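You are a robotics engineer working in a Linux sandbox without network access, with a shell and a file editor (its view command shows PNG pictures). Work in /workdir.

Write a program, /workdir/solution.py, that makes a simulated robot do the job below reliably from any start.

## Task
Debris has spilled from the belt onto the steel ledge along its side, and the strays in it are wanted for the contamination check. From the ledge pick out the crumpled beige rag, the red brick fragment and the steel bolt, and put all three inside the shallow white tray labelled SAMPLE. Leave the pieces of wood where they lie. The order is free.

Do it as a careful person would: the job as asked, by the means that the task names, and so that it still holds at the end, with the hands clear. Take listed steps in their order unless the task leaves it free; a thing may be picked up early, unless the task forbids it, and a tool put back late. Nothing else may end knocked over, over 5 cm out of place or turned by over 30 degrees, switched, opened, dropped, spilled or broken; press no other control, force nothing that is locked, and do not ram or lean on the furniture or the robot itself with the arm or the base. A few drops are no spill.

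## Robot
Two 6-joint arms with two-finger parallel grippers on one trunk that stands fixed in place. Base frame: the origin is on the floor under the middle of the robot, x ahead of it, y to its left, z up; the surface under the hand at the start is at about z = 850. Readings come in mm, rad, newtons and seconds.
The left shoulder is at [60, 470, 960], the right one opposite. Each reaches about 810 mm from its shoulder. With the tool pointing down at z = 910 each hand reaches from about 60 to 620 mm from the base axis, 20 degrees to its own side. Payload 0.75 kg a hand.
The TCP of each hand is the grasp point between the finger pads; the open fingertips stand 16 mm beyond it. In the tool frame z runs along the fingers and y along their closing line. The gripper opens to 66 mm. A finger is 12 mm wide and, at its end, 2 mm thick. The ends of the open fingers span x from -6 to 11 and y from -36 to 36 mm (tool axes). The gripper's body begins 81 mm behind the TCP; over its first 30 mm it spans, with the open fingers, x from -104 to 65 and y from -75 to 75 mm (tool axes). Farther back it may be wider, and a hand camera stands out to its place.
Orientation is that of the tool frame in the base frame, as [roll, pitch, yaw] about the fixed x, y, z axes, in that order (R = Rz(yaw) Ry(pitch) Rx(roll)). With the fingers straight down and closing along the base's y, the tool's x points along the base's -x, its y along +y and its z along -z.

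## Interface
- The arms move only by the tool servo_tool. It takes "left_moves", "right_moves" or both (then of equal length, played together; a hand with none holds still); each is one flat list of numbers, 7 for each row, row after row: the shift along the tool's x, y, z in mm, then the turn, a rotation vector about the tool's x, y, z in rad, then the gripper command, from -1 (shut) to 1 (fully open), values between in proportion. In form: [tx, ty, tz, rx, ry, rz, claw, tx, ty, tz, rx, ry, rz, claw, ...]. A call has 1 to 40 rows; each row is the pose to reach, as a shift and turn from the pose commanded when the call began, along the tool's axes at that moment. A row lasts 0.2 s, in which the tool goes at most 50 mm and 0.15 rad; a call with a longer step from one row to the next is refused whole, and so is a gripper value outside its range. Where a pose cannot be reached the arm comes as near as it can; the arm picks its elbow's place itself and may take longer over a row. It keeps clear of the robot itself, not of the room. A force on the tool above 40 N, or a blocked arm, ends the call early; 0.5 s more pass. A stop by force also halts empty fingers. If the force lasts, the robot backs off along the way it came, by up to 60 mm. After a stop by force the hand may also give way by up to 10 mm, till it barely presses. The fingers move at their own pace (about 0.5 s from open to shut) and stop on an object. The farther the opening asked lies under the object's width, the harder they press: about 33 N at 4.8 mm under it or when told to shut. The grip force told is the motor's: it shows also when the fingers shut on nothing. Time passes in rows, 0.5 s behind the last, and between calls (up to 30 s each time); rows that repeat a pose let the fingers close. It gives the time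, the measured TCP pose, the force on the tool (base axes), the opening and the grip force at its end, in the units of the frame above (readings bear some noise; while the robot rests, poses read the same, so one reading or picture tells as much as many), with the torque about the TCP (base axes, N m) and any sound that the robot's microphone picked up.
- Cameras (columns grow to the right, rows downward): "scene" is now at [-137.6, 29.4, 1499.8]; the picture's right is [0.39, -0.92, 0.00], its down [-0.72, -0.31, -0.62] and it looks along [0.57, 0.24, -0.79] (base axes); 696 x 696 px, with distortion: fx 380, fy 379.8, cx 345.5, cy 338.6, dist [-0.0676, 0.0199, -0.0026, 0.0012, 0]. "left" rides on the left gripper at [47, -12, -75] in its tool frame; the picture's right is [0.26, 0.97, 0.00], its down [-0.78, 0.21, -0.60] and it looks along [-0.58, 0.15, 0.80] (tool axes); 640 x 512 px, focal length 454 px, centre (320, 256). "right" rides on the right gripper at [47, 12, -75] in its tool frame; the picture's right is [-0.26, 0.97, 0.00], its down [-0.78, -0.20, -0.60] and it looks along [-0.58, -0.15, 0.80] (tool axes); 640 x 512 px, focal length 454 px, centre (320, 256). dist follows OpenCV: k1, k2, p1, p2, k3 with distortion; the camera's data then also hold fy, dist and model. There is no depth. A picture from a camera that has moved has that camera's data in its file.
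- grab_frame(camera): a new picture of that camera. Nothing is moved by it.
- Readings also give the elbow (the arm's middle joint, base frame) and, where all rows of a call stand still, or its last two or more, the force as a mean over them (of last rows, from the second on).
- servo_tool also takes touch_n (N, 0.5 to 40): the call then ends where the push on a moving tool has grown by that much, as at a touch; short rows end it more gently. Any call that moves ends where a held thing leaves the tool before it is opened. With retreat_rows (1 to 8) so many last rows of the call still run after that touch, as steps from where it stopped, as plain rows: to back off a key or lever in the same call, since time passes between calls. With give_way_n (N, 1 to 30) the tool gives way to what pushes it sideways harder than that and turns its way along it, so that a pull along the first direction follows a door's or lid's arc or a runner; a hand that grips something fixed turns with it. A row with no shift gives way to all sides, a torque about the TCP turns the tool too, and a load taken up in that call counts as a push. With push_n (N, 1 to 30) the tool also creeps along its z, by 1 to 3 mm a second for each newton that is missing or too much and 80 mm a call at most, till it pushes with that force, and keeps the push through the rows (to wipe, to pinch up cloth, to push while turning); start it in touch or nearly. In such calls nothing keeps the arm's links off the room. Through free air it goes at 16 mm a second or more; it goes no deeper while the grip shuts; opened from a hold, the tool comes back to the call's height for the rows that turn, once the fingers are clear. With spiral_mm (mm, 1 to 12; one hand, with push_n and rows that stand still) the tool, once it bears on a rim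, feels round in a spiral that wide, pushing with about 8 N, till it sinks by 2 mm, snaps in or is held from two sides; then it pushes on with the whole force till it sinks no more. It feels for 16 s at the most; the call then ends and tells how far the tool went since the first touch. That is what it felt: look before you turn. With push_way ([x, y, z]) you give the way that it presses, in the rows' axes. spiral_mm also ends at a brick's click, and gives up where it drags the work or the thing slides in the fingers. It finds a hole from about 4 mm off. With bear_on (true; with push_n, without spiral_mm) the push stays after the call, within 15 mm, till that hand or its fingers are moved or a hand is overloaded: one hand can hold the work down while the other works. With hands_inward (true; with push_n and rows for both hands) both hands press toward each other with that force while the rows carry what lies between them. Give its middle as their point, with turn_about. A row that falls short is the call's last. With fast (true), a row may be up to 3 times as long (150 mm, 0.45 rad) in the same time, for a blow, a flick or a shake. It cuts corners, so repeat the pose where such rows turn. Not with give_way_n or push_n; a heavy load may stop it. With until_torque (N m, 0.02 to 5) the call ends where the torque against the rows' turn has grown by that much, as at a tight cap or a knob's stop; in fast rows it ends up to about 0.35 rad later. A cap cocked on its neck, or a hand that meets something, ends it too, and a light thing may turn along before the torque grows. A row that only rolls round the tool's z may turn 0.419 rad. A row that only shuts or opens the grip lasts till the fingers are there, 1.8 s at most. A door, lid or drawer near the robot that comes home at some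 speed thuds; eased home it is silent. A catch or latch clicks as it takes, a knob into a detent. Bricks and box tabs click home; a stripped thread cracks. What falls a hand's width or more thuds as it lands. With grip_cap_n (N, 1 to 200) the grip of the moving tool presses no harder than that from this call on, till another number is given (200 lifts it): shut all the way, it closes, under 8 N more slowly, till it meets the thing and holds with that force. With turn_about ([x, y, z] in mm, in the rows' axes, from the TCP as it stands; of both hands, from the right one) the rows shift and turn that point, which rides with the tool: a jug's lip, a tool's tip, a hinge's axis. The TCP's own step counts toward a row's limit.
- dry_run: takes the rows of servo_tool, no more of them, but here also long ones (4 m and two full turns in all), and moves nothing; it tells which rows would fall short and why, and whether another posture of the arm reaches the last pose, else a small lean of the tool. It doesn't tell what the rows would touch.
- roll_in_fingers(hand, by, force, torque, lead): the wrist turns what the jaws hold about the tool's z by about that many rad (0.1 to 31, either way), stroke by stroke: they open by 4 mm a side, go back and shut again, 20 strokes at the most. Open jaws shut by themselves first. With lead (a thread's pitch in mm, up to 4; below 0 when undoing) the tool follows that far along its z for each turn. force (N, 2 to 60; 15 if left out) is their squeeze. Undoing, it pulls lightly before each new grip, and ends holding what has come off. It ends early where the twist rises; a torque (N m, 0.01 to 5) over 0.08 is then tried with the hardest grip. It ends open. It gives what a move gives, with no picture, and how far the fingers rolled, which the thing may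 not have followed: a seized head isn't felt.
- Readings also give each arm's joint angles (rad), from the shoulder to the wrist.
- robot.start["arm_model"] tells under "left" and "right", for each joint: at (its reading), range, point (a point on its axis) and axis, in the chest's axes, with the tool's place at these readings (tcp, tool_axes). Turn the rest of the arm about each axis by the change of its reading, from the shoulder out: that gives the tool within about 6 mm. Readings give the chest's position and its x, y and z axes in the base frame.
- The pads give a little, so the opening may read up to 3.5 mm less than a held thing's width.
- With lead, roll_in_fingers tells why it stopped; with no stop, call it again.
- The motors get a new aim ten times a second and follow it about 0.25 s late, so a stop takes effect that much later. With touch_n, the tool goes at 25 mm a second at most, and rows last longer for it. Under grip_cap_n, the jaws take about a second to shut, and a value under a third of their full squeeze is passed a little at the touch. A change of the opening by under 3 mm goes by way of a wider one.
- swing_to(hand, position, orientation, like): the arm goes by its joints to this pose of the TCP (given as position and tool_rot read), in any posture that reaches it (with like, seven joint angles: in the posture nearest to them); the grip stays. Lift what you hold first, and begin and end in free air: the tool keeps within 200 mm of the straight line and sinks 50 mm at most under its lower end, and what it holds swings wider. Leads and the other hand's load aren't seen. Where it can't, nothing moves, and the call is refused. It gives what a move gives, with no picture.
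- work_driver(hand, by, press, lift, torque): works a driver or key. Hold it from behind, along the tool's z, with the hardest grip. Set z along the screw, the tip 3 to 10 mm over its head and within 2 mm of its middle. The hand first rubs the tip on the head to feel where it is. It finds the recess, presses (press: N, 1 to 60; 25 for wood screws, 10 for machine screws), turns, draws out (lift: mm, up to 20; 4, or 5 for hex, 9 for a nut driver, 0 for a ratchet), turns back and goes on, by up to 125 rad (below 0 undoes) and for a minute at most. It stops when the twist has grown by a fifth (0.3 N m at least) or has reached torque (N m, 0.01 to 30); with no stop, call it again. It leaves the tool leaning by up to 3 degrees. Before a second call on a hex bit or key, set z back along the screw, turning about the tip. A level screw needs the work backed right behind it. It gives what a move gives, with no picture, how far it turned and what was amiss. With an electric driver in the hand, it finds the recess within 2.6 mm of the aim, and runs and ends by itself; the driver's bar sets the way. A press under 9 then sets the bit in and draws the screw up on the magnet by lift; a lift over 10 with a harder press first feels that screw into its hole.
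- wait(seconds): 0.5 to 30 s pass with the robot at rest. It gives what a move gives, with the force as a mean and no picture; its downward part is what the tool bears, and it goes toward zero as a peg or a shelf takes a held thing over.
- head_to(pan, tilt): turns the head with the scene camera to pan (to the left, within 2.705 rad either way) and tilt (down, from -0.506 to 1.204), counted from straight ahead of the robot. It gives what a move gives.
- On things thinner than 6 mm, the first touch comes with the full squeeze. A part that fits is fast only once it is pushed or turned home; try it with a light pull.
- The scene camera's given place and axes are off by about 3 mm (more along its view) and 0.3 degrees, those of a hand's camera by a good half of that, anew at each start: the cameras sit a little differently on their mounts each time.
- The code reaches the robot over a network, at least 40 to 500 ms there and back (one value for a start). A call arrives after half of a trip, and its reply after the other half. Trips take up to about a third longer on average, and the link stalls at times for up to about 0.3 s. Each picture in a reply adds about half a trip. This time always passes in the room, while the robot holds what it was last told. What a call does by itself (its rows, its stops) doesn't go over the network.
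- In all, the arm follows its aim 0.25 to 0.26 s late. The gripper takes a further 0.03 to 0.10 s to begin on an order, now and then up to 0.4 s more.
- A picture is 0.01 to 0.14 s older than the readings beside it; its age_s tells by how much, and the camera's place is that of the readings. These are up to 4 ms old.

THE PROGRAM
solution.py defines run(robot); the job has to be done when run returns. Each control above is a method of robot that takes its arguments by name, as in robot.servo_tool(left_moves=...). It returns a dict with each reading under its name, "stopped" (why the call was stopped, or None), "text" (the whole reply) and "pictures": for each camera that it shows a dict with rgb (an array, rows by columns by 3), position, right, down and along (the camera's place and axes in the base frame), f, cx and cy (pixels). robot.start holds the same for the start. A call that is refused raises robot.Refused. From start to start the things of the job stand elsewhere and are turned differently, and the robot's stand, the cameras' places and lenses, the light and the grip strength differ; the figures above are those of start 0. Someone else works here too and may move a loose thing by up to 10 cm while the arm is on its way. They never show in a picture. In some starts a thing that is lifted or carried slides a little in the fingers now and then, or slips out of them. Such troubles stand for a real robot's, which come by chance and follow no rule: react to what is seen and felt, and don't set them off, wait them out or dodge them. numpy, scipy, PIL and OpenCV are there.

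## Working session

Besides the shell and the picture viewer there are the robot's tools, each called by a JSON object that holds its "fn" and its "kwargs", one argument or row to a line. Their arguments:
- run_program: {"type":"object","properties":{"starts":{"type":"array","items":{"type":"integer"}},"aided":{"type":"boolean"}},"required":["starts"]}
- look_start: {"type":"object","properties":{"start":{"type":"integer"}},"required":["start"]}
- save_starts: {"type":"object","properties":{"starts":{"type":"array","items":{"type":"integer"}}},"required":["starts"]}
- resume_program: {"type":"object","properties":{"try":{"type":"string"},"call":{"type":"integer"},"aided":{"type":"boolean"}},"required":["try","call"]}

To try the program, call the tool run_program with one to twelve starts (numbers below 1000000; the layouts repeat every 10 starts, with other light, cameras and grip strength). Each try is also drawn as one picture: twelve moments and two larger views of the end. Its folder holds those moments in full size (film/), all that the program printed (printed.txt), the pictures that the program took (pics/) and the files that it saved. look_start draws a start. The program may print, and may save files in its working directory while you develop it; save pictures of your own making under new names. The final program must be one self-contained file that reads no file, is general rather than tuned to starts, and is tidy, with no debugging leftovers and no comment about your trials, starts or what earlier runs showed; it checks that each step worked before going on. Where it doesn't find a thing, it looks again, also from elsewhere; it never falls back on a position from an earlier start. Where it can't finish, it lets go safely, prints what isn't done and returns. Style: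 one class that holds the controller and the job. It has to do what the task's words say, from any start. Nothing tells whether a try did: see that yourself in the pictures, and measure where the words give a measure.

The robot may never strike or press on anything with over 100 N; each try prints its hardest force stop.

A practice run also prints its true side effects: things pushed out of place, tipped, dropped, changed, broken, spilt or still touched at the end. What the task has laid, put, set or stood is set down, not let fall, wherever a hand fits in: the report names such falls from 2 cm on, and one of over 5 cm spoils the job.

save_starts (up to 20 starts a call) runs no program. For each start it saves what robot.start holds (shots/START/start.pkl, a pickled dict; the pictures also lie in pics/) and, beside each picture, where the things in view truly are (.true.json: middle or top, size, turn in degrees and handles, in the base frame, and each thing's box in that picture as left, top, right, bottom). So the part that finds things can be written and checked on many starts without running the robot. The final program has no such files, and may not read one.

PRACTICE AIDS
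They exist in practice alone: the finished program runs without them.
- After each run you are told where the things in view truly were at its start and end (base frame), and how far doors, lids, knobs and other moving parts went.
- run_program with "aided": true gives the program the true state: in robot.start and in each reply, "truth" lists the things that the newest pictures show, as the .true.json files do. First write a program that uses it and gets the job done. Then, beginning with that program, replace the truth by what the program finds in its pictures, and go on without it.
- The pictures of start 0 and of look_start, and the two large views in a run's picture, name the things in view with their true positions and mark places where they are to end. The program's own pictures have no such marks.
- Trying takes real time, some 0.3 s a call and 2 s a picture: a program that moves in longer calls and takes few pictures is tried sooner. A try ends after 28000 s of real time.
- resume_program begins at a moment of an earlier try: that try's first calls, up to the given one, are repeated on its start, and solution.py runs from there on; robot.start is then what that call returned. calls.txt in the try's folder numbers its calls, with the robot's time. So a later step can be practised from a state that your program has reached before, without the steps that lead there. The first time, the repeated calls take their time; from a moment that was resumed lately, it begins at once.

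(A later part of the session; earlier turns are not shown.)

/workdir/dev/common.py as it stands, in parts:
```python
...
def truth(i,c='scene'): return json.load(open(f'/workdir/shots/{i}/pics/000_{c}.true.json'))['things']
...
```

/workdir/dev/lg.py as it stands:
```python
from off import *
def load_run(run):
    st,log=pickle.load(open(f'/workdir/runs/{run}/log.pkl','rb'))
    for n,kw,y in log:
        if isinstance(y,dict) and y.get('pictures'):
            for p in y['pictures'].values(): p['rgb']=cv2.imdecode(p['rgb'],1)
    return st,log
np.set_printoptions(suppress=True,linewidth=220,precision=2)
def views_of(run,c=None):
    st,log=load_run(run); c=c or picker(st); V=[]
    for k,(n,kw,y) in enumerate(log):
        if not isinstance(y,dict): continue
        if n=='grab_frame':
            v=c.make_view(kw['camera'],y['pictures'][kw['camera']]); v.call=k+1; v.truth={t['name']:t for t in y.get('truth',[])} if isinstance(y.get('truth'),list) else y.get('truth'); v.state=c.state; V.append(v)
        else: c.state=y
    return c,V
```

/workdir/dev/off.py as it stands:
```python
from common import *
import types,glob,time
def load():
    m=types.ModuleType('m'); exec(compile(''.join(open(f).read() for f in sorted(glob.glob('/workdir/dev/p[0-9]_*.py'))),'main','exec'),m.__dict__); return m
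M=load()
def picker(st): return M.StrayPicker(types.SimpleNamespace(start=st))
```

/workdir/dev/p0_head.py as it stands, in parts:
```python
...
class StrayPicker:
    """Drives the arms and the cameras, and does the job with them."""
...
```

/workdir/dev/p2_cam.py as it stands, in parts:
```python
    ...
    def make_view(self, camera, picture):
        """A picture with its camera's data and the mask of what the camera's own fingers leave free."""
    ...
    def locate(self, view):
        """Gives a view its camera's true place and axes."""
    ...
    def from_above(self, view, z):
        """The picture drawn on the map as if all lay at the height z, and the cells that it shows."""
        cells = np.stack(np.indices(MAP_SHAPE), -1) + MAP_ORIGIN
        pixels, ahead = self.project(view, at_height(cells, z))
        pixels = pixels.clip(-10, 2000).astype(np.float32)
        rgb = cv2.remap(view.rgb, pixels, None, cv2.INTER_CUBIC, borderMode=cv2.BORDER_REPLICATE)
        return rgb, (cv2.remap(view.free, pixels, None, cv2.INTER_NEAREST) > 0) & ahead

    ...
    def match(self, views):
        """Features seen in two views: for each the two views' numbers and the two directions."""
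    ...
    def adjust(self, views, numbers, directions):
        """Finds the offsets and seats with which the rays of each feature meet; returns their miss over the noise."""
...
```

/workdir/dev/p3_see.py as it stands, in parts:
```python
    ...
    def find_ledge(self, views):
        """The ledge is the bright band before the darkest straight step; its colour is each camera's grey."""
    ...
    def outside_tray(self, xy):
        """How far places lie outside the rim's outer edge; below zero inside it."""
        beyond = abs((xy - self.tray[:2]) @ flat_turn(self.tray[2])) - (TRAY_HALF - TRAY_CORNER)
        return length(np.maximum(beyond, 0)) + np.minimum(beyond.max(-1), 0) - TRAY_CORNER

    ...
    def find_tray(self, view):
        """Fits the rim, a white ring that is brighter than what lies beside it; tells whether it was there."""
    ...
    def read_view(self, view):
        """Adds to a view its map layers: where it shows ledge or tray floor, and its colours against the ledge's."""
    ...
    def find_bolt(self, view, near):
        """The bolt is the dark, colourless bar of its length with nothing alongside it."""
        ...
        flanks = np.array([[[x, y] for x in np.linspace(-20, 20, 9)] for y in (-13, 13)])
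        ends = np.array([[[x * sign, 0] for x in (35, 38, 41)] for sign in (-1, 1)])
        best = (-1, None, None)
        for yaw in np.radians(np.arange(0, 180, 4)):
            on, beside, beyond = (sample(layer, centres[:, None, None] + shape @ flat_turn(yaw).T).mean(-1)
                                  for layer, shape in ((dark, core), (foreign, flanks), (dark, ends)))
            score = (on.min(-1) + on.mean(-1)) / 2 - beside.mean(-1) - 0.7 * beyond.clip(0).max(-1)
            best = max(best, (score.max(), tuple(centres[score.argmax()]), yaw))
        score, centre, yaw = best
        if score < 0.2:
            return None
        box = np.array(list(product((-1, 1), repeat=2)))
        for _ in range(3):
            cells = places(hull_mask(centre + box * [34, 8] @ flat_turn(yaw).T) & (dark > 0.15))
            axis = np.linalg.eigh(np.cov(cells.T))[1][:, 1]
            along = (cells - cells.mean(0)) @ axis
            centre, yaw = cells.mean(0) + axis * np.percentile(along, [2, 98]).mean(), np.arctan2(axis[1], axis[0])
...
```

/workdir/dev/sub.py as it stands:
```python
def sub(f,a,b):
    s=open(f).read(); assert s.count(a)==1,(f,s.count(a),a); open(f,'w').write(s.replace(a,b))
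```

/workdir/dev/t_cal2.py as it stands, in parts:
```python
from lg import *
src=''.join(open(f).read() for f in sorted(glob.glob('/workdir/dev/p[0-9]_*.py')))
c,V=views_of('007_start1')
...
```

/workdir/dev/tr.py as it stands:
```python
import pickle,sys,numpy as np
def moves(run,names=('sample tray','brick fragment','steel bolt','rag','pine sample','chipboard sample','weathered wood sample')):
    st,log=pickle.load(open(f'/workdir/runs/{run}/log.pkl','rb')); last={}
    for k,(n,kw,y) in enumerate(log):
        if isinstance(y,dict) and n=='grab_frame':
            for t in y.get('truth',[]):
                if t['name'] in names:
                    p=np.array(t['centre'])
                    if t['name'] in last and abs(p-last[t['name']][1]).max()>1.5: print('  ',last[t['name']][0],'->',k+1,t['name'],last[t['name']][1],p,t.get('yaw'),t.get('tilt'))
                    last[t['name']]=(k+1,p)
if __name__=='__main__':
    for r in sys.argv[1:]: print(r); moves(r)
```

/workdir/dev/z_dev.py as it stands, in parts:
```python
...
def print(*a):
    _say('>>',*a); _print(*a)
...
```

```bash
cd /workdir/dev; sed -n '/injected drop brick/,$p' ../runs/013_start24/trace.txt | head -150 | cut -c1-170
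```

```text
>> injected drop brick
[70 154s] plan_release right c6.2 p[329.  57. 876.] lean 11 ytilt 7 roll 2.5
[72 163s] move right [329.  57. 975.] miss [-1.6  0.1  0.2] 0.5deg F [-14. -31.  -9.]
>> The brick: the fingers are empty
[73 165s] grip right 16 -> 16.2 at [327.2  57.5 973.6]
[79 182s] find_tray True [347.0, 160.0, 1.62] fit 0.00
[79 182s] find brick scene [340.4 -94.3] n2062 in False
[79 182s] find bolt scene None score 0.00
[79 182s] find rag scene [366.8 436.5] n22409 in False
[79 182s] plan_grasp right c1.2 p[339. -98. 866.] lean 0 ytilt 0 roll 0.2 op 66.0 w 43 off [0. 0.]
[79 182s] plan_release right c6.2 p[329.  57. 876.] lean 11 ytilt 7 roll 2.5
[79 182s] plan_grasp left None
[81 193s] move right [ 317. -119.  969.] miss [ 0.6  1.8 -1. ] 0.3deg F [-11. -15.  -6.]
[82 194s] grip right 66 -> 65.5 at [ 318.6 -117.1  968. ]
[83 194s] find_tray True [347.0, 160.0, 1.62] fit 0.00
[84 194s] find brick right [340.7 -94.2] n2366 in False
[84 194s] plan_grasp right c2.0 p[339. -98. 866.] lean 0 ytilt 0 roll 0.2 op 66.0 w 48 off [0. 0.]
[85 198s] grip right 66 -> 65.5 at [ 318.5 -117.   968.2]
[86 200s] move right [339. -98. 969.] miss [ 0.4 -2.4 -1.7] 0.3deg F [-12. -17.  -5.]
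[87 202s] move right [339. -98. 950.] miss [ 0.4 -0.9 -1.8] 0.3deg F [3. 3. 7.]
[88 204s] move right [339. -98. 930.] miss [-1.2  0.5 -1.2] 0.3deg F [3. 3. 7.]
[89 205s] move right [339. -98. 915.] miss [-1.   1.1 -0.9] 0.2deg F [2. 3. 6.]
[90 207s] move right [339. -98. 904.] miss [-0.3  1.   0.8] 0.3deg F [3. 4. 6.]
[91 208s] move right [339. -98. 898.] miss [-0.3  0.5  1.1] 0.1deg F [1. 4. 6.]
[92 208s] still_there True
[93 211s] move right [339. -98. 893.] miss [ 0.1  0.  -0.2] 0.2deg F [2. 4. 6.] low
[94 212s] move right [339. -98. 887.] miss [ 0.4  0.3 -0.4] 0.2deg F [2. 4. 6.] low
[95 214s] move right [339. -98. 881.] miss [ 0.3 -0.   1. ] 0.2deg F [2. 4. 7.] low
[96 216s] move right [339. -98. 875.] miss [ 0.3 -0.3 -0.8] 0.2deg F [2. 4. 6.] low
[97 217s] move right [339. -98. 869.] miss [ 0.  -0.6 -1.5] 0.2deg F [2. 3. 6.] low
[98 219s] move right [339. -98. 866.] miss [-0.1 -1.2 -0.5] 0.4deg F [-3. -3.  8.] low
[99 220s] move right [339. -98. 863.] miss [-0.1 -1.2  2.4] 0.2deg F [ 4.  8. 17.] low
[100 222s] move right [339. -98. 860.] miss [-0.1 -1.1  5.4] 0.2deg F [-1. -2. 17.] low
[101 224s] lower right left -0.6 at [338.6 -99.6 865.5]
[102 225s] grip right 0 -> 50.6 at [338.8 -99.6 865.5]
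[103 228s] move right [ 339. -100.  969.] miss [-1.3  0.2 -6.9] 1.0deg F [ -1.  -2. -11.]
[103 228s] plan_release right c6.2 p[329.  57. 876.] lean 11 ytilt 7 roll 2.5
[105 238s] move right [329.  57. 975.] miss [-1.1  0.5 -2.9] 0.7deg F [ -6. -12.  -2.]
[106 238s] find_tray True [347.0, 160.0, 1.62] fit 0.00
>> The brick: stopped in row 4 (right hand): the force on the tool passed its limit at 40 N (the readings are from after the stop); the commanded pose is now the measured
[107 241s] plan_release right c5.3 p[329.  57. 876.] lean 11 ytilt 7 roll 2.5
[108 244s] move right [329.  57. 975.] miss [0.3 1.1 4.3] 0.6deg F [ -1.  -3. -11.]
[109 244s] find_tray True [347.0, 160.0, 1.62] fit 0.00
[110 246s] plan_release right c1.9 p[270. -90. 866.] lean 0 ytilt 0 roll -0.7
[113 260s] move right [270. -90. 969.] miss [ 0.7  2.4 11.2] 1.9deg F [ 9. 17. -0.]
[114 260s] find_tray True [347.0, 160.0, 1.62] fit 0.00
[115 263s] move right [270. -90. 969.] miss [0.2 0.6 9.8] 1.6deg F [3. 6. 4.]
[116 265s] move right [270. -90. 943.] miss [-0.5 -0.4  7.7] 1.0deg F [2. 3. 6.]
[117 267s] move right [270. -90. 923.] miss [0.3 0.2 0.7] 0.2deg F [0. 3. 5.]
[118 268s] move right [270. -90. 908.] miss [ 0.4 -0.2  1. ] 0.2deg F [1. 4. 6.]
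[119 270s] move right [270. -90. 897.] miss [ 0.6 -0.   0.3] 0.3deg F [-3. -2.  3.]
[120 271s] move right [270. -90. 891.] miss [ 1.3  0.5 -0.3] 0.1deg F [2. 4. 6.]
[121 273s] move right [270. -90. 885.] miss [ 0.5 -0.8  0.8] 0.1deg F [2. 3. 6.] low
[122 275s] move right [270. -90. 879.] miss [ 0.1 -0.6 -0.4] 0.2deg F [2. 4. 6.] low
[123 276s] move right [270. -90. 873.] miss [ 0.  -0.3  0.4] 0.4deg F [2. 3. 5.] low
[124 278s] move right [270. -90. 870.] miss [-0.2 -0.3  0.3] 0.1deg F [-2. -3.  4.] low
[125 279s] move right [270. -90. 867.] miss [0.8 0.7 1.1] 0.3deg F [ 0. -1.  3.] low
[126 281s] move right [270. -90. 864.] miss [0.1 0.9 2.1] 0.4deg F [2. 2. 9.] low
[127 282s] move right [270. -90. 861.] miss [0.1 0.9 5.1] 0.5deg F [ 1.  2. 13.] low
[128 284s] lower right left -0.2 at [268.9 -90.3 865.7]
[129 286s] grip right 66 -> 66.0 at [268.7 -90.3 865.7]
[130 289s] move right [269. -90. 969.] miss [-0.1 -0.4  2.1] 0.6deg F [ -0.   1. -10.]
[131 291s] move right [ 275. -120.  969.] miss [ 0.1 -0.1  2.2] 0.4deg F [ 9. 18.  1.]
[132 291s] find brick right [265.9 -86.4] n2362 in False
[136 300s] find_tray True [347.0, 160.0, 1.62] fit 0.00
[136 300s] find brick scene [265.1 -86.9] n2114 in False
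[136 300s] find bolt scene None score 0.00
[136 300s] find rag scene [366.6 436. ] n22269 in False
[136 300s] plan_grasp right c1.4 p[267. -87. 866.] lean 0 ytilt 0 roll -0.6 op 66.0 w 44 off [0. 0.]
[136 300s] plan_release right c6.2 p[329.  57. 875.] lean 11 ytilt 7 roll 2.5
[136 300s] plan_grasp left c9.2 p[267. -83. 867.] lean 14 ytilt 0 roll 2.8 op 66.0 w 44 off [0. 0.]
[136 300s] plan_release left c1.6 p[330.  60. 879.] lean 0 ytilt 0 roll -0.3
[138 313s] move right [ 271. -117.  969.] miss [-0.2  2.8 -0.4] 0.2deg F [ -8. -14.  -5.]
[139 313s] find_tray True [347.0, 160.0, 1.62] fit 0.00
[140 313s] find brick right [265.9 -86.3] n2392 in False
[140 313s] plan_grasp right c2.0 p[269. -90. 866.] lean 0 ytilt 0 roll -0.7 op 66.0 w 48 off [0. 0.]
[141 317s] grip right 66 -> 66.0 at [ 270.4 -112.6  969.4]
[142 319s] move right [269. -90. 969.] miss [-1.7 -1.1 -1.6] 0.2deg F [ -8. -16.  -7.]
[143 321s] move right [269. -90. 950.] miss [-1.1 -0.5 -1.8] 0.4deg F [1. 4. 7.]
[144 322s] move right [269. -90. 930.] miss [-0.9  0.8 -0.8] 0.4deg F [2. 4. 7.]
[145 324s] move right [269. -90. 915.] miss [-0.8  1.   0.8] 0.2deg F [2. 3. 7.]
[146 326s] move right [269. -90. 904.] miss [ 0.1 -1.3 -1.3] 0.3deg F [2. 4. 7.]
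[147 327s] move right [269. -90. 898.] miss [ 0.4 -0.6 -1. ] 0.3deg F [ 0. -1.  6.]
[148 327s] still_there True
[149 330s] move right [269. -90. 891.] miss [0.6 1.5 0.3] 0.4deg F [2. 4. 6.] low
[150 331s] move right [269. -90. 885.] miss [0.6 1.2 0.4] 0.6deg F [2. 4. 7.] low
[151 333s] move right [269. -90. 879.] miss [ 0.6  1.4 -0.9] 0.3deg F [1. 2. 6.] low
[152 335s] move right [269. -90. 873.] miss [ 0.3  2.  -1. ] 0.3deg F [3. 4. 6.] low
[153 336s] move right [269. -90. 870.] miss [0.6 2.  0.6] 0.2deg F [2. 5. 6.] low
[154 338s] move right [269. -90. 867.] miss [-1.  -0.7 -1.1] 0.3deg F [3. 7. 4.] low
[155 340s] move right [269. -90. 864.] miss [-0.5  0.4  1.7] 0.1deg F [ -8. -16.   0.] low
[156 341s] move right [269. -90. 861.] miss [-0.3  0.7  4.7] 0.3deg F [ 4.  5. 18.] low
[157 343s] lower right left -0.3 at [268.4 -89.3 865.7]
[158 344s] grip right 0 -> 50.3 at [267.3 -89.5 865.7]
[159 347s] move right [267. -90. 969.] miss [-0.7 -0.4 -4. ] 1.0deg F [ -0.  -1. -10.]
[159 347s] plan_release right c6.6 p[329.  57. 876.] lean 11 ytilt 7 roll 2.5
[162 360s] move right [329.  57. 975.] miss [-0.8  0.4 -1.8] 0.6deg F [-16. -32. -11.]
[163 360s] find_tray True [347.0, 160.0, 1.62] fit 0.00
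>> The brick: stopped in row 4 (right hand): the force on the tool passed its limit at 40 N (the readings are from after the stop); the commanded pose is now the measured
[164 362s] plan_release right c5.4 p[329.  57. 876.] lean 11 ytilt 7 roll 2.5
[165 365s] move right [327.  57. 975.] miss [-0.3 -0.3  3.5] 0.5deg F [ -7. -17.  -8.]
[166 367s] plan_release right c1.9 p[270. -90. 866.] lean 0 ytilt 0 roll -0.7
[169 382s] move right [270. -90. 969.] miss [-0.4  0.5  4.4] 1.8deg F [ 9. 19.  2.]
[170 382s] find_tray True [347.0, 160.0, 1.62] fit 0.00
[171 384s] move right [270. -90. 969.] miss [ 0.7 -0.2  4.5] 1.6deg F [ -6. -13.  -5.]
[172 386s] move right [270. -90. 943.] miss [1.1 0.4 3.3] 0.9deg F [-0. -0.  4.]
[173 388s] move right [270. -90. 923.] miss [ 1.7  1.6 -0.5] 0.5deg F [2. 3. 6.]
[174 390s] move right [270. -90. 908.] miss [1.4 0.6 0.7] 0.5deg F [2. 3. 6.]
[175 391s] move right [270. -90. 897.] miss [ 1.7  1.1 -0.7] 0.5deg F [3. 4. 5.]
[176 393s] move right [270. -90. 891.] miss [1.4 1.8 0.9] 0.4deg F [3. 3. 6.]
[177 394s] move right [270. -90. 888.] miss [ 0.8  0.8 -0.3] 0.4deg F [1. 4. 5.]
[178 396s] move right [270. -90. 882.] miss [1.6 2.1 0.2] 0.4deg F [2. 3. 6.] low
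[179 398s] move right [270. -90. 876.] miss [ 1.   2.  -0.6] 0.4deg F [1. 1. 5.] low
[180 399s] move right [270. -90. 870.] miss [1.2 2.3 0.6] 0.5deg F [2. 3. 6.] low
[181 401s] move right [270. -90. 867.] miss [0.9 2.  0.6] 0.5deg F [2. 4. 6.] low
[182 402s] move right [270. -90. 864.] miss [0.8 1.8 2.2] 0.4deg F [-0. -2.  7.] low
[183 404s] move right [270. -90. 861.] miss [0.9 2.  5.1] 0.5deg F [ 2.  3. 17.] low
[184 405s] lower right left -0.2 at [270.8 -88.  865.9]
[185 407s] grip right 66 -> 66.0 at [271.4 -87.9 865.9]
[186 410s] move right [271. -88. 969.] miss [ 0.4 -0.3 -0.1] 0.5deg F [  0.  -1. -10.]
[187 412s] move right [ 275. -120.  969.] miss [1.1 0.5 1.1] 0.4deg F [10. 17.  2.]
[188 412s] find brick right [267.6 -84.8] n2367 in False
[192 422s] find_tray True [347.0, 160.0, 1.62] fit 0.00
[192 422s] find brick scene [267.  -85.5] n2125 in False
[192 422s] find bolt scene None score 0.00
[192 422s] find rag scene [366.9 436.2] n22342 in False
[192 422s] plan_grasp right c1.4 p[269. -85. 866.] lean 0 ytilt 0 roll -0.5 op 66.0 w 45 off [0. 0.]
[192 422s] plan_release right c6.1 p[329.  57. 875.] lean 11 ytilt 7 roll 2.5
[192 422s] plan_grasp left c7.1 p[267. -91. 869.] lean 14 ytilt -3 roll -2.7 op 66.0 w 48 off [0. 0.]
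[192 422s] plan_release left c1.7 p[330.  60. 878.] lean 0 ytilt 0 roll -0.3
[194 433s] move right [ 270. -115.  969.] miss [ 0.5  1.9 -0.9] 0.2deg F [ -8. -16.  -4.]
[195 433s] find_tray True [347.0, 160.0, 1.62] fit 0.00
[196 433s] find brick right [267.8 -84.8] n2384 in False
[196 433s] plan_grasp right c2.1 p[271. -88. 866.] lean 0 ytilt 0 roll -0.7 op 66.0 w 48 off [0. 0.]
[197 437s] grip right 66 -> 66.0 at [ 271.2 -112.9  968.5]
[198 439s] move right [271. -88. 969.] miss [-1.  -0.7  0.1] 0.3deg F [ -8. -17.  -6.]
[199 441s] move right [271. -88. 950.] miss [-3.1 -0.9 -0.9] 0.6deg F [1. 4. 7.]
[200 442s] move right [271. -88. 930.] miss [-0.6 -0.1 -3.3] 0.5deg F [3. 5. 6.]
[201 444s] move right [271. -88. 915.] miss [0.3 1.4 1.3] 0.5deg F [2. 4. 6.]
[202 446s] move right [271. -88. 904.] miss [ 0.4  0.9 -0.3] 0.3deg F [2. 4. 7.]
[203 447s] move right [271. -88. 898.] miss [0.7 0.2 1. ] 0.4deg F [2. 5. 6.]
[204 447s] still_there True
[205 449s] move right [271. -88. 893.] miss [ 1.2 -0.8  1.4] 0.4deg F [3. 3. 7.] low
[206 451s] move right [271. -88. 887.] miss [-0.4 -0.8 -0. ] 0.1deg F [2. 4. 7.] low
[207 453s] move right [271. -88. 881.] miss [-0.7 -0.3  0.3] 0.2deg F [3. 4. 6.] low
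[208 454s] move right [271. -88. 875.] miss [-0.9  0.5  0.6] 0.2deg F [2. 2. 6.] low
[209 456s] move right [271. -88. 872.] miss [-1.1  0.4  0.5] 0.2deg F [1. 1. 6.] low
[210 457s] move right [271. -88. 869.] miss [-0.5  1.1  1. ] 0.3deg F [0. 4. 6.] low
[211 459s] move right [271. -88. 866.] miss [ 1.9 -0.5  0.5] 0.3deg F [2. 4. 6.] low
[212 461s] move right [271. -88. 863.] miss [ 1.8 -0.7  3. ] 0.3deg F [ 6.  5. 14.] low
```

```bash
cd /workdir/dev; grep -v ' move ' ../runs/013_start24/trace.txt | sed -n '/^\[24[0-9] /,$p' | grep -E 'bolt|>>' | head -50 | cut -c1-120; python3 - <<'E'
from lg import *
import pickle,glob
rows=[]
for f in sorted(glob.glob('/workdir/runs/01[0-3]_*/log.pkl')):
    st,log=pickle.load(open(f,'rb')); 
    for n,kw,y in log:
        if n=='servo_tool' and isinstance(y,dict):
            h='left' if 'left_moves' in kw else 'right'
            if y[h+'_position'][2]>900:
                rows.append((y[h+'_joint angles'][3],np.linalg.norm(y[h+'_contact_force']),bool(y['stopped'])))
r=np.array(rows)
for lo in np.arange(0.5,1.5,0.05):
    m=(r[:,0]>=lo)&(r[:,0]<lo+0.05)
    if m.any(): print(f'{lo:.2f} n{m.sum()} p90 {np.percentile(r[m,1],90):.0f} max {r[m,1].max():.0f} stops {r[m,2].sum():.0f}')
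E
```

```text
[245 530s] find bolt scene None score 0.00
[247 533s] find bolt scene None score 0.00
[249 536s] find bolt scene None score 0.00
[253 550s] find bolt right None score 0.00
[256 558s] find bolt right None score 0.00
[258 563s] find bolt right None score 0.00
[260 568s] find bolt right None score 0.00
[262 573s] find bolt right None score 0.00
[269 596s] find bolt left None score 0.00
[272 604s] find bolt left None score 0.00
[274 609s] find bolt left None score 0.00
[276 614s] find bolt left None score 0.00
[281 630s] find bolt left [323.5 505. ] n535 in False score 0.00
[289 652s] find bolt left None score 0.00
>> The bolt: it is no longer where it was seen
[293 664s] find bolt scene None score 0.00
[295 666s] find bolt scene None score 0.00
[297 669s] find bolt scene None score 0.00
[301 683s] find bolt right None score 0.00
[304 691s] find bolt right None score 0.00
[306 696s] find bolt right None score 0.00
[308 701s] find bolt right None score 0.00
[310 706s] find bolt right None score 0.00
[317 729s] find bolt left [254.  -5.] n569 in True score 0.00
[323 745s] find bolt scene None score 0.00
[325 748s] find bolt scene None score 0.00
[327 751s] find bolt scene None score 0.00
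[331 765s] find bolt right None score 0.00
[334 773s] find bolt right None score 0.00
[336 778s] find bolt right None score 0.00
[338 783s] find bolt right None score 0.00
[340 788s] find bolt right None score 0.00
[347 811s] find bolt left [255.5  -5. ] n584 in True score 0.00
[353 828s] find bolt scene None score 0.00
[355 831s] find bolt scene None score 0.00
[357 834s] find bolt scene None score 0.00
[361 848s] find bolt right None score 0.00
[364 856s] find bolt right None score 0.00
[366 860s] find bolt right None score 0.00
[368 865s] find bolt right None score 0.00
[370 870s] find bolt right None score 0.00
[377 894s] find bolt left [256.5  -5. ] n584 in True score 0.00
[383 910s] find bolt scene None score 0.00
>> injected drop rag
>> The rag: the fingers are empty
[418 984s] find bolt scene None score 0.00
[470 1082s] find bolt scene None score 0.00
[472 1085s] find bolt scene None score 0.00
[474 1088s] find bolt scene None score 0.00
[478 1102s] find bolt right None score 0.00
0.55 n3 p90 28 max 31 stops 0
0.60 n54 p90 36 max 38 stops 2
0.65 n58 p90 34 max 39 stops 3
0.70 n69 p90 34 max 39 stops 0
0.75 n63 p90 35 max 38 stops 0
0.80 n62 p90 36 max 37 stops 0
0.85 n80 p90 32 max 35 stops 0
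0.90 n76 p90 29 max 33 stops 0
0.95 n90 p90 26 max 30 stops 0
1.00 n74 p90 27 max 30 stops 0
1.05 n28 p90 26 max 30 stops 0
1.10 n55 p90 25 max 29 stops 0
1.15 n52 p90 24 max 28 stops 0
1.20 n49 p90 25 max 26 stops 0
1.25 n36 p90 24 max 26 stops 0
1.30 n60 p90 22 max 24 stops 0
1.35 n82 p90 20 max 22 stops 0
1.40 n73 p90 20 max 23 stops 0
1.45 n113 p90 20 max 22 stops 0
```

```bash
cd /workdir/dev; python3 - <<'E'
from lg import *
c,V=views_of('013_start24')
ims=[cv2.putText(cv2.resize(v.rgb,(400,320)),f'{v.call} {v.camera}',(5,20),0,0.7,(255,255,0),2) for v in V if v.call in (253,256,258,260,262,269,272,274,276,281,289,317)]
cv2.imwrite('/workdir/pics/sweep.png',np.vstack([np.hstack(ims[k:k+4]) for k in (0,4,8)])[...,::-1])
E
```

```text
(no output)
```

View /workdir/pics/sweep.png

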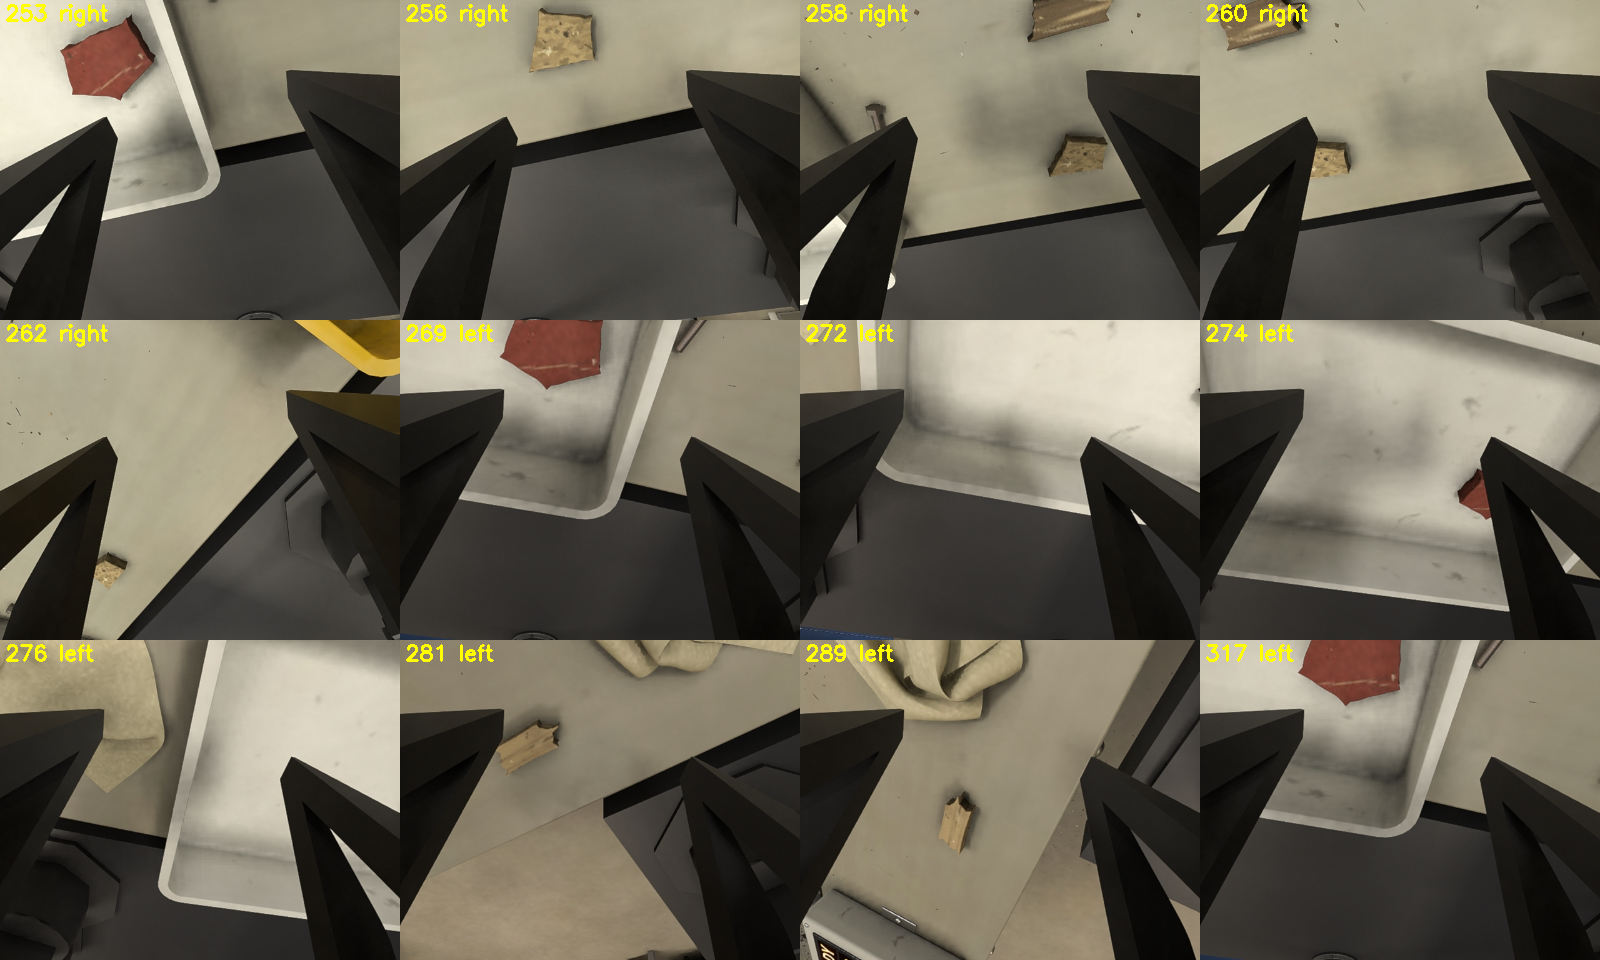

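```bash
cd /workdir/dev; cat > t_scores.py <<'E'
from lg import *
import sys,re
from multiprocessing import Pool
src=''.join(open(f).read() for f in sorted(glob.glob('/workdir/dev/p[0-9]_*.py')))
def mod():
    m=types.ModuleType('m'); exec(src.replace("score, centre, yaw = best","score, centre, yaw = best; self.sc=(score,centre)"),m.__dict__); return m
def one(run):
    m=mod(); st,_=pickle.load(open(f'/workdir/runs/{run}/log.pkl','rb'))
    c,V=views_of(run,m.StrayPicker(types.SimpleNamespace(start=st)))
    cal=V[:13]; n,d=c.match(cal); c.adjust(cal,n,d)
    for v in V: c.locate(v)
    c.find_tray(V[13]); c.find_ledge([V[13]]+cal[1:]); out=[]
    for v in V[1:]:
        if v.camera=='scene': c.find_tray(v)
        c.read_view(v); c.sc=None
        c.find_bolt(v,None)
        if c.sc is None: continue
        t=v.truth.get('steel bolt') if v.truth else None
        true=t is not None and np.linalg.norm(np.array(c.sc[1])-t['centre'][:2])<20 and t['centre'][2]<870
        out.append((run,v.call,v.camera,round(float(c.sc[0]),2),bool(true),np.array(c.sc[1]).tolist(),bool(c.outside_tray(np.array(c.sc[1]))<0)))
    return out
if __name__=='__main__':
    runs=[r.split('/')[-1] for r in sorted(glob.glob('/workdir/runs/01[013]_*'))]
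    with Pool(4) as p: R=sum(p.map(one,runs),[])
    pickle.dump(R,open('scores.pkl','wb'))
    for cam in ('scene','hand'):
        for true in (True,False):
            s=sorted([r for r in R if (r[2]=='scene')==(cam=='scene') and r[4]==true],key=lambda r:r[3]*(1 if true else -1))
            print(cam,true,len(s),np.percentile([r[3] for r in s],[0,5,50,95,100]))
            for r in s[:7]: print('    ',r)
E
nproc; time timeout 570 python3 t_scores.py
```

```text
2
real	9m36.019s
user	3m44.120s
sys	1m4.492s
```

```bash
cd /workdir/dev; python3 - <<'E'
import pickle,glob,numpy as np
for f in sorted(glob.glob('/workdir/runs/01[0-3]_*/log.pkl')):
    st,log=pickle.load(open(f,'rb')); seqs=[]; cur=None
    for n,kw,y in log:
        if n=='servo_tool' and isinstance(y,dict):
            h='left' if 'left_moves' in kw else 'right'
            if kw[h+'_moves'][-1]==-1:
                if cur is None: cur=[]; seqs.append(cur)
                cur.append(y[h+'_opening'])
            else: cur=None
    print(f.split('/')[3],' | '.join(f'{s[0]:.1f} {min(s):.1f} {s[-1]:.1f}' for s in seqs))
E
```

```text
010_start3 0.0 0.0 0.0 | 50.2 50.1 50.1 | 6.9 6.9 6.9 | 3.3 3.2 3.2
010_start4 50.1 50.1 50.1 | 7.0 7.0 7.0 | 3.1 2.5 2.5
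010_start6 50.3 50.3 50.4 | 6.9 6.9 6.9 | 6.9 6.9 6.9 | 3.4 3.4 3.5
011_start10 50.3 49.8 49.8 | 6.9 6.9 6.9 | 6.8 6.8 6.8 | 3.8 3.3 3.3
011_start11 50.0 50.0 50.0 | 7.1 7.1 7.1 | 3.1 2.4 2.4
011_start12 50.7 50.7 50.7 | 6.6 6.6 6.6 | 6.4 6.4 6.8 | 4.4 2.0 2.0
011_start15 52.8 52.2 52.2 | 6.5 6.5 6.5 | 2.9 2.4 2.4
011_start17 50.2 50.2 50.2 | 7.2 7.2 7.2 | 2.5 2.3 2.3
011_start18 51.1 51.0 51.0 | 7.0 7.0 7.0 | 6.8 6.8 6.8 | 5.5 5.3 5.3
011_start19 54.0 52.9 52.9 | 6.6 6.6 6.6 | 6.8 6.8 6.8 | 3.8 3.6 3.6
012_start100 50.1 50.1 50.1 | 7.1 7.1 7.1 | 6.5 6.5 6.5 | 3.5 3.2 3.2
012_start101 50.5 50.2 50.2 | 6.7 6.7 7.0 | 3.7 3.7 3.9
012_start102 53.0 52.6 52.6 | 7.1 7.1 7.1 | 6.6 6.6 6.6 | 2.8 2.7 2.7
012_start103 0.1 0.1 0.1 | 50.8 50.1 50.1 | 6.8 6.5 6.5 | 7.0 6.7 6.7 | 3.7 3.6 3.8
012_start104 50.1 50.1 50.4 | 6.2 6.2 6.3 | 4.2 3.8 3.8
012_start105 52.5 50.5 50.5 | 6.7 6.7 6.7 | 6.3 6.3 6.8 | 4.3 4.2 4.3
012_start106 50.3 50.2 50.2 | 6.9 6.9 6.9 | 6.7 6.7 6.7 | 1.9 1.9 1.9
012_start107 50.7 50.7 50.7 | 7.1 7.1 7.1 | 4.3 3.6 3.7
012_start108 51.6 50.8 51.1 | 6.8 6.8 6.9 | 6.9 6.6 6.6 | 3.7 3.2 3.2
012_start109 52.6 51.2 51.2 | 6.6 6.6 6.6 | 6.9 6.9 7.0 | 4.1 3.6 3.6
013_start21 50.5 50.5 50.5 | 0.0 0.0 0.0 | 49.5 49.4 49.4 | 6.8 6.8 6.8 | 6.5 6.5 6.5 | 3.4 3.4 3.4 | 0.0 0.0 0.0
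013_start24 50.1 50.1 50.1 | 0.0 0.0 0.0 | 50.6 50.5 50.5 | 50.3 50.3 50.3 | 50.7 50.4 50.4 | 3.0 3.0 3.0 | 0.0 0.0 0.0 | 3.6 3.2 3.2
013_start26 50.6 50.6 50.6 | 0.0 0.0 0.0 | 50.4 50.2 50.2 | 6.6 6.6 6.6 | 6.7 6.7 6.7 | 6.6 3.4 3.4 | 0.0 0.0 0.0
```

```bash
cd /workdir/dev; pkill -f t_scores; free -g | head -2; python3 - <<'E'
from sub import sub
s=open('t_scores.py').read()
i=s.index("    runs=[r.split"); j=s.index("    pickle.dump")
s=s[:i]+"""    R=[]
    for r in ('013_start24','013_start26','011_start12','011_start15','011_start19','010_start3'):
        t=time.time(); R+=one(r); print(r,round(time.time()-t),flush=True)
"""+s[j:]
open('t_scores.py','w').write(s)
E
OMP_NUM_THREADS=1 OPENBLAS_NUM_THREADS=1 timeout 500 python3 t_scores.py
```

```text
               total        used        free      shared  buff/cache   available
Mem:               3           0           3           0           0           3
013_start24 123
013_start26 91
011_start12 38
011_start15 36
011_start19 35
010_start3 34
scene True 127 [0.27 0.32 0.54 0.58 0.59]
     ('013_start24', 355, 'scene', 0.27, True, [372.0, -50.0], False)
     ('013_start24', 562, 'scene', 0.27, True, [372.0, -50.0], False)
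     ('013_start24', 325, 'scene', 0.28, True, [372.0, -50.0], False)
     ('013_start24', 293, 'scene', 0.31, True, [374.0, -46.0], False)
     ('013_start24', 245, 'scene', 0.32, True, [374.0, -46.0], False)
     ('013_start24', 386, 'scene', 0.32, True, [374.0, -46.0], False)
     ('013_start24', 393, 'scene', 0.32, True, [372.0, -46.0], False)
scene False 18 [0.22 0.23 0.42 0.49 0.5 ]
     ('013_start24', 170, 'scene', 0.5, False, [410.0, -190.0], False)
     ('011_start12', 122, 'scene', 0.49, False, [418.0, -200.0], False)
     ('010_start3', 148, 'scene', 0.49, False, [440.0, 124.0], True)
     ('013_start24', 288, 'scene', 0.48, False, [486.0, 722.0], False)
     ('010_start3', 146, 'scene', 0.48, False, [444.0, 40.0], True)
     ('010_start3', 144, 'scene', 0.46, False, [394.0, 138.0], True)
     ('013_start24', 114, 'scene', 0.44, False, [420.0, -192.0], False)
hand True 52 [0.11 0.29 0.51 0.58 0.59]
     ('013_start26', 11, 'right', 0.11, True, [392.0, -186.0], False)
     ('011_start19', 108, 'right', 0.25, True, [392.0, -158.0], False)
     ('011_start15', 58, 'right', 0.26, True, [360.0, -160.0], False)
     ('010_start3', 132, 'right', 0.31, True, [492.0, -140.0], False)
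     ('013_start24', 36, 'left', 0.34, True, [364.0, -40.0], False)
     ('013_start26', 151, 'right', 0.35, True, [384.0, -184.0], False)
     ('013_start26', 81, 'left', 0.39, True, [364.0, -176.0], False)
hand False 131 [-0.21 -0.09  0.08  0.22  0.39]
     ('013_start24', 289, 'left', 0.39, False, [430.0, 850.0], False)
     ('011_start15', 28, 'left', 0.3, False, [326.0, 486.0], False)
     ('013_start24', 281, 'left', 0.28, False, [328.0, 508.0], False)
     ('013_start24', 554, 'left', 0.23, False, [250.0, -4.0], True)
     ('013_start24', 584, 'left', 0.23, False, [250.0, -4.0], True)
     ('011_start12', 37, 'left', 0.23, False, [322.0, 454.0], False)
     ('013_start24', 347, 'left', 0.22, False, [250.0, -4.0], True)
```

```bash
cd /workdir/dev; grep -h 'find bolt [lr]' ../runs/009*/trace.txt ../runs/01[01]*/trace.txt | sed 's/.*score //' | sort | head -8 | xargs; cat > t_v.py <<'E'
from lg import *
st,log=load_run('013_start24'); c=picker(st); ims=[]
for k,(n,kw,y) in enumerate(log):
    if not isinstance(y,dict): continue
    if n=='grab_frame':
        if k+1 in (288,245,249):
            v=c.make_view('scene',y['pictures']['scene']); rgb,sh=c.from_above(v,850); rgb[~sh]=0
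            ims.append(cv2.putText(rgb[40:440].copy(),str(k+1),(5,25),0,0.8,(255,255,0),2))
    else: c.state=y
cv2.imwrite('/workdir/pics/maps.png',np.vstack(ims)[...,::-1])
E
python3 t_v.py
```

```text
0.36 0.37 0.37 0.39 0.39 0.40 0.40 0.40
```

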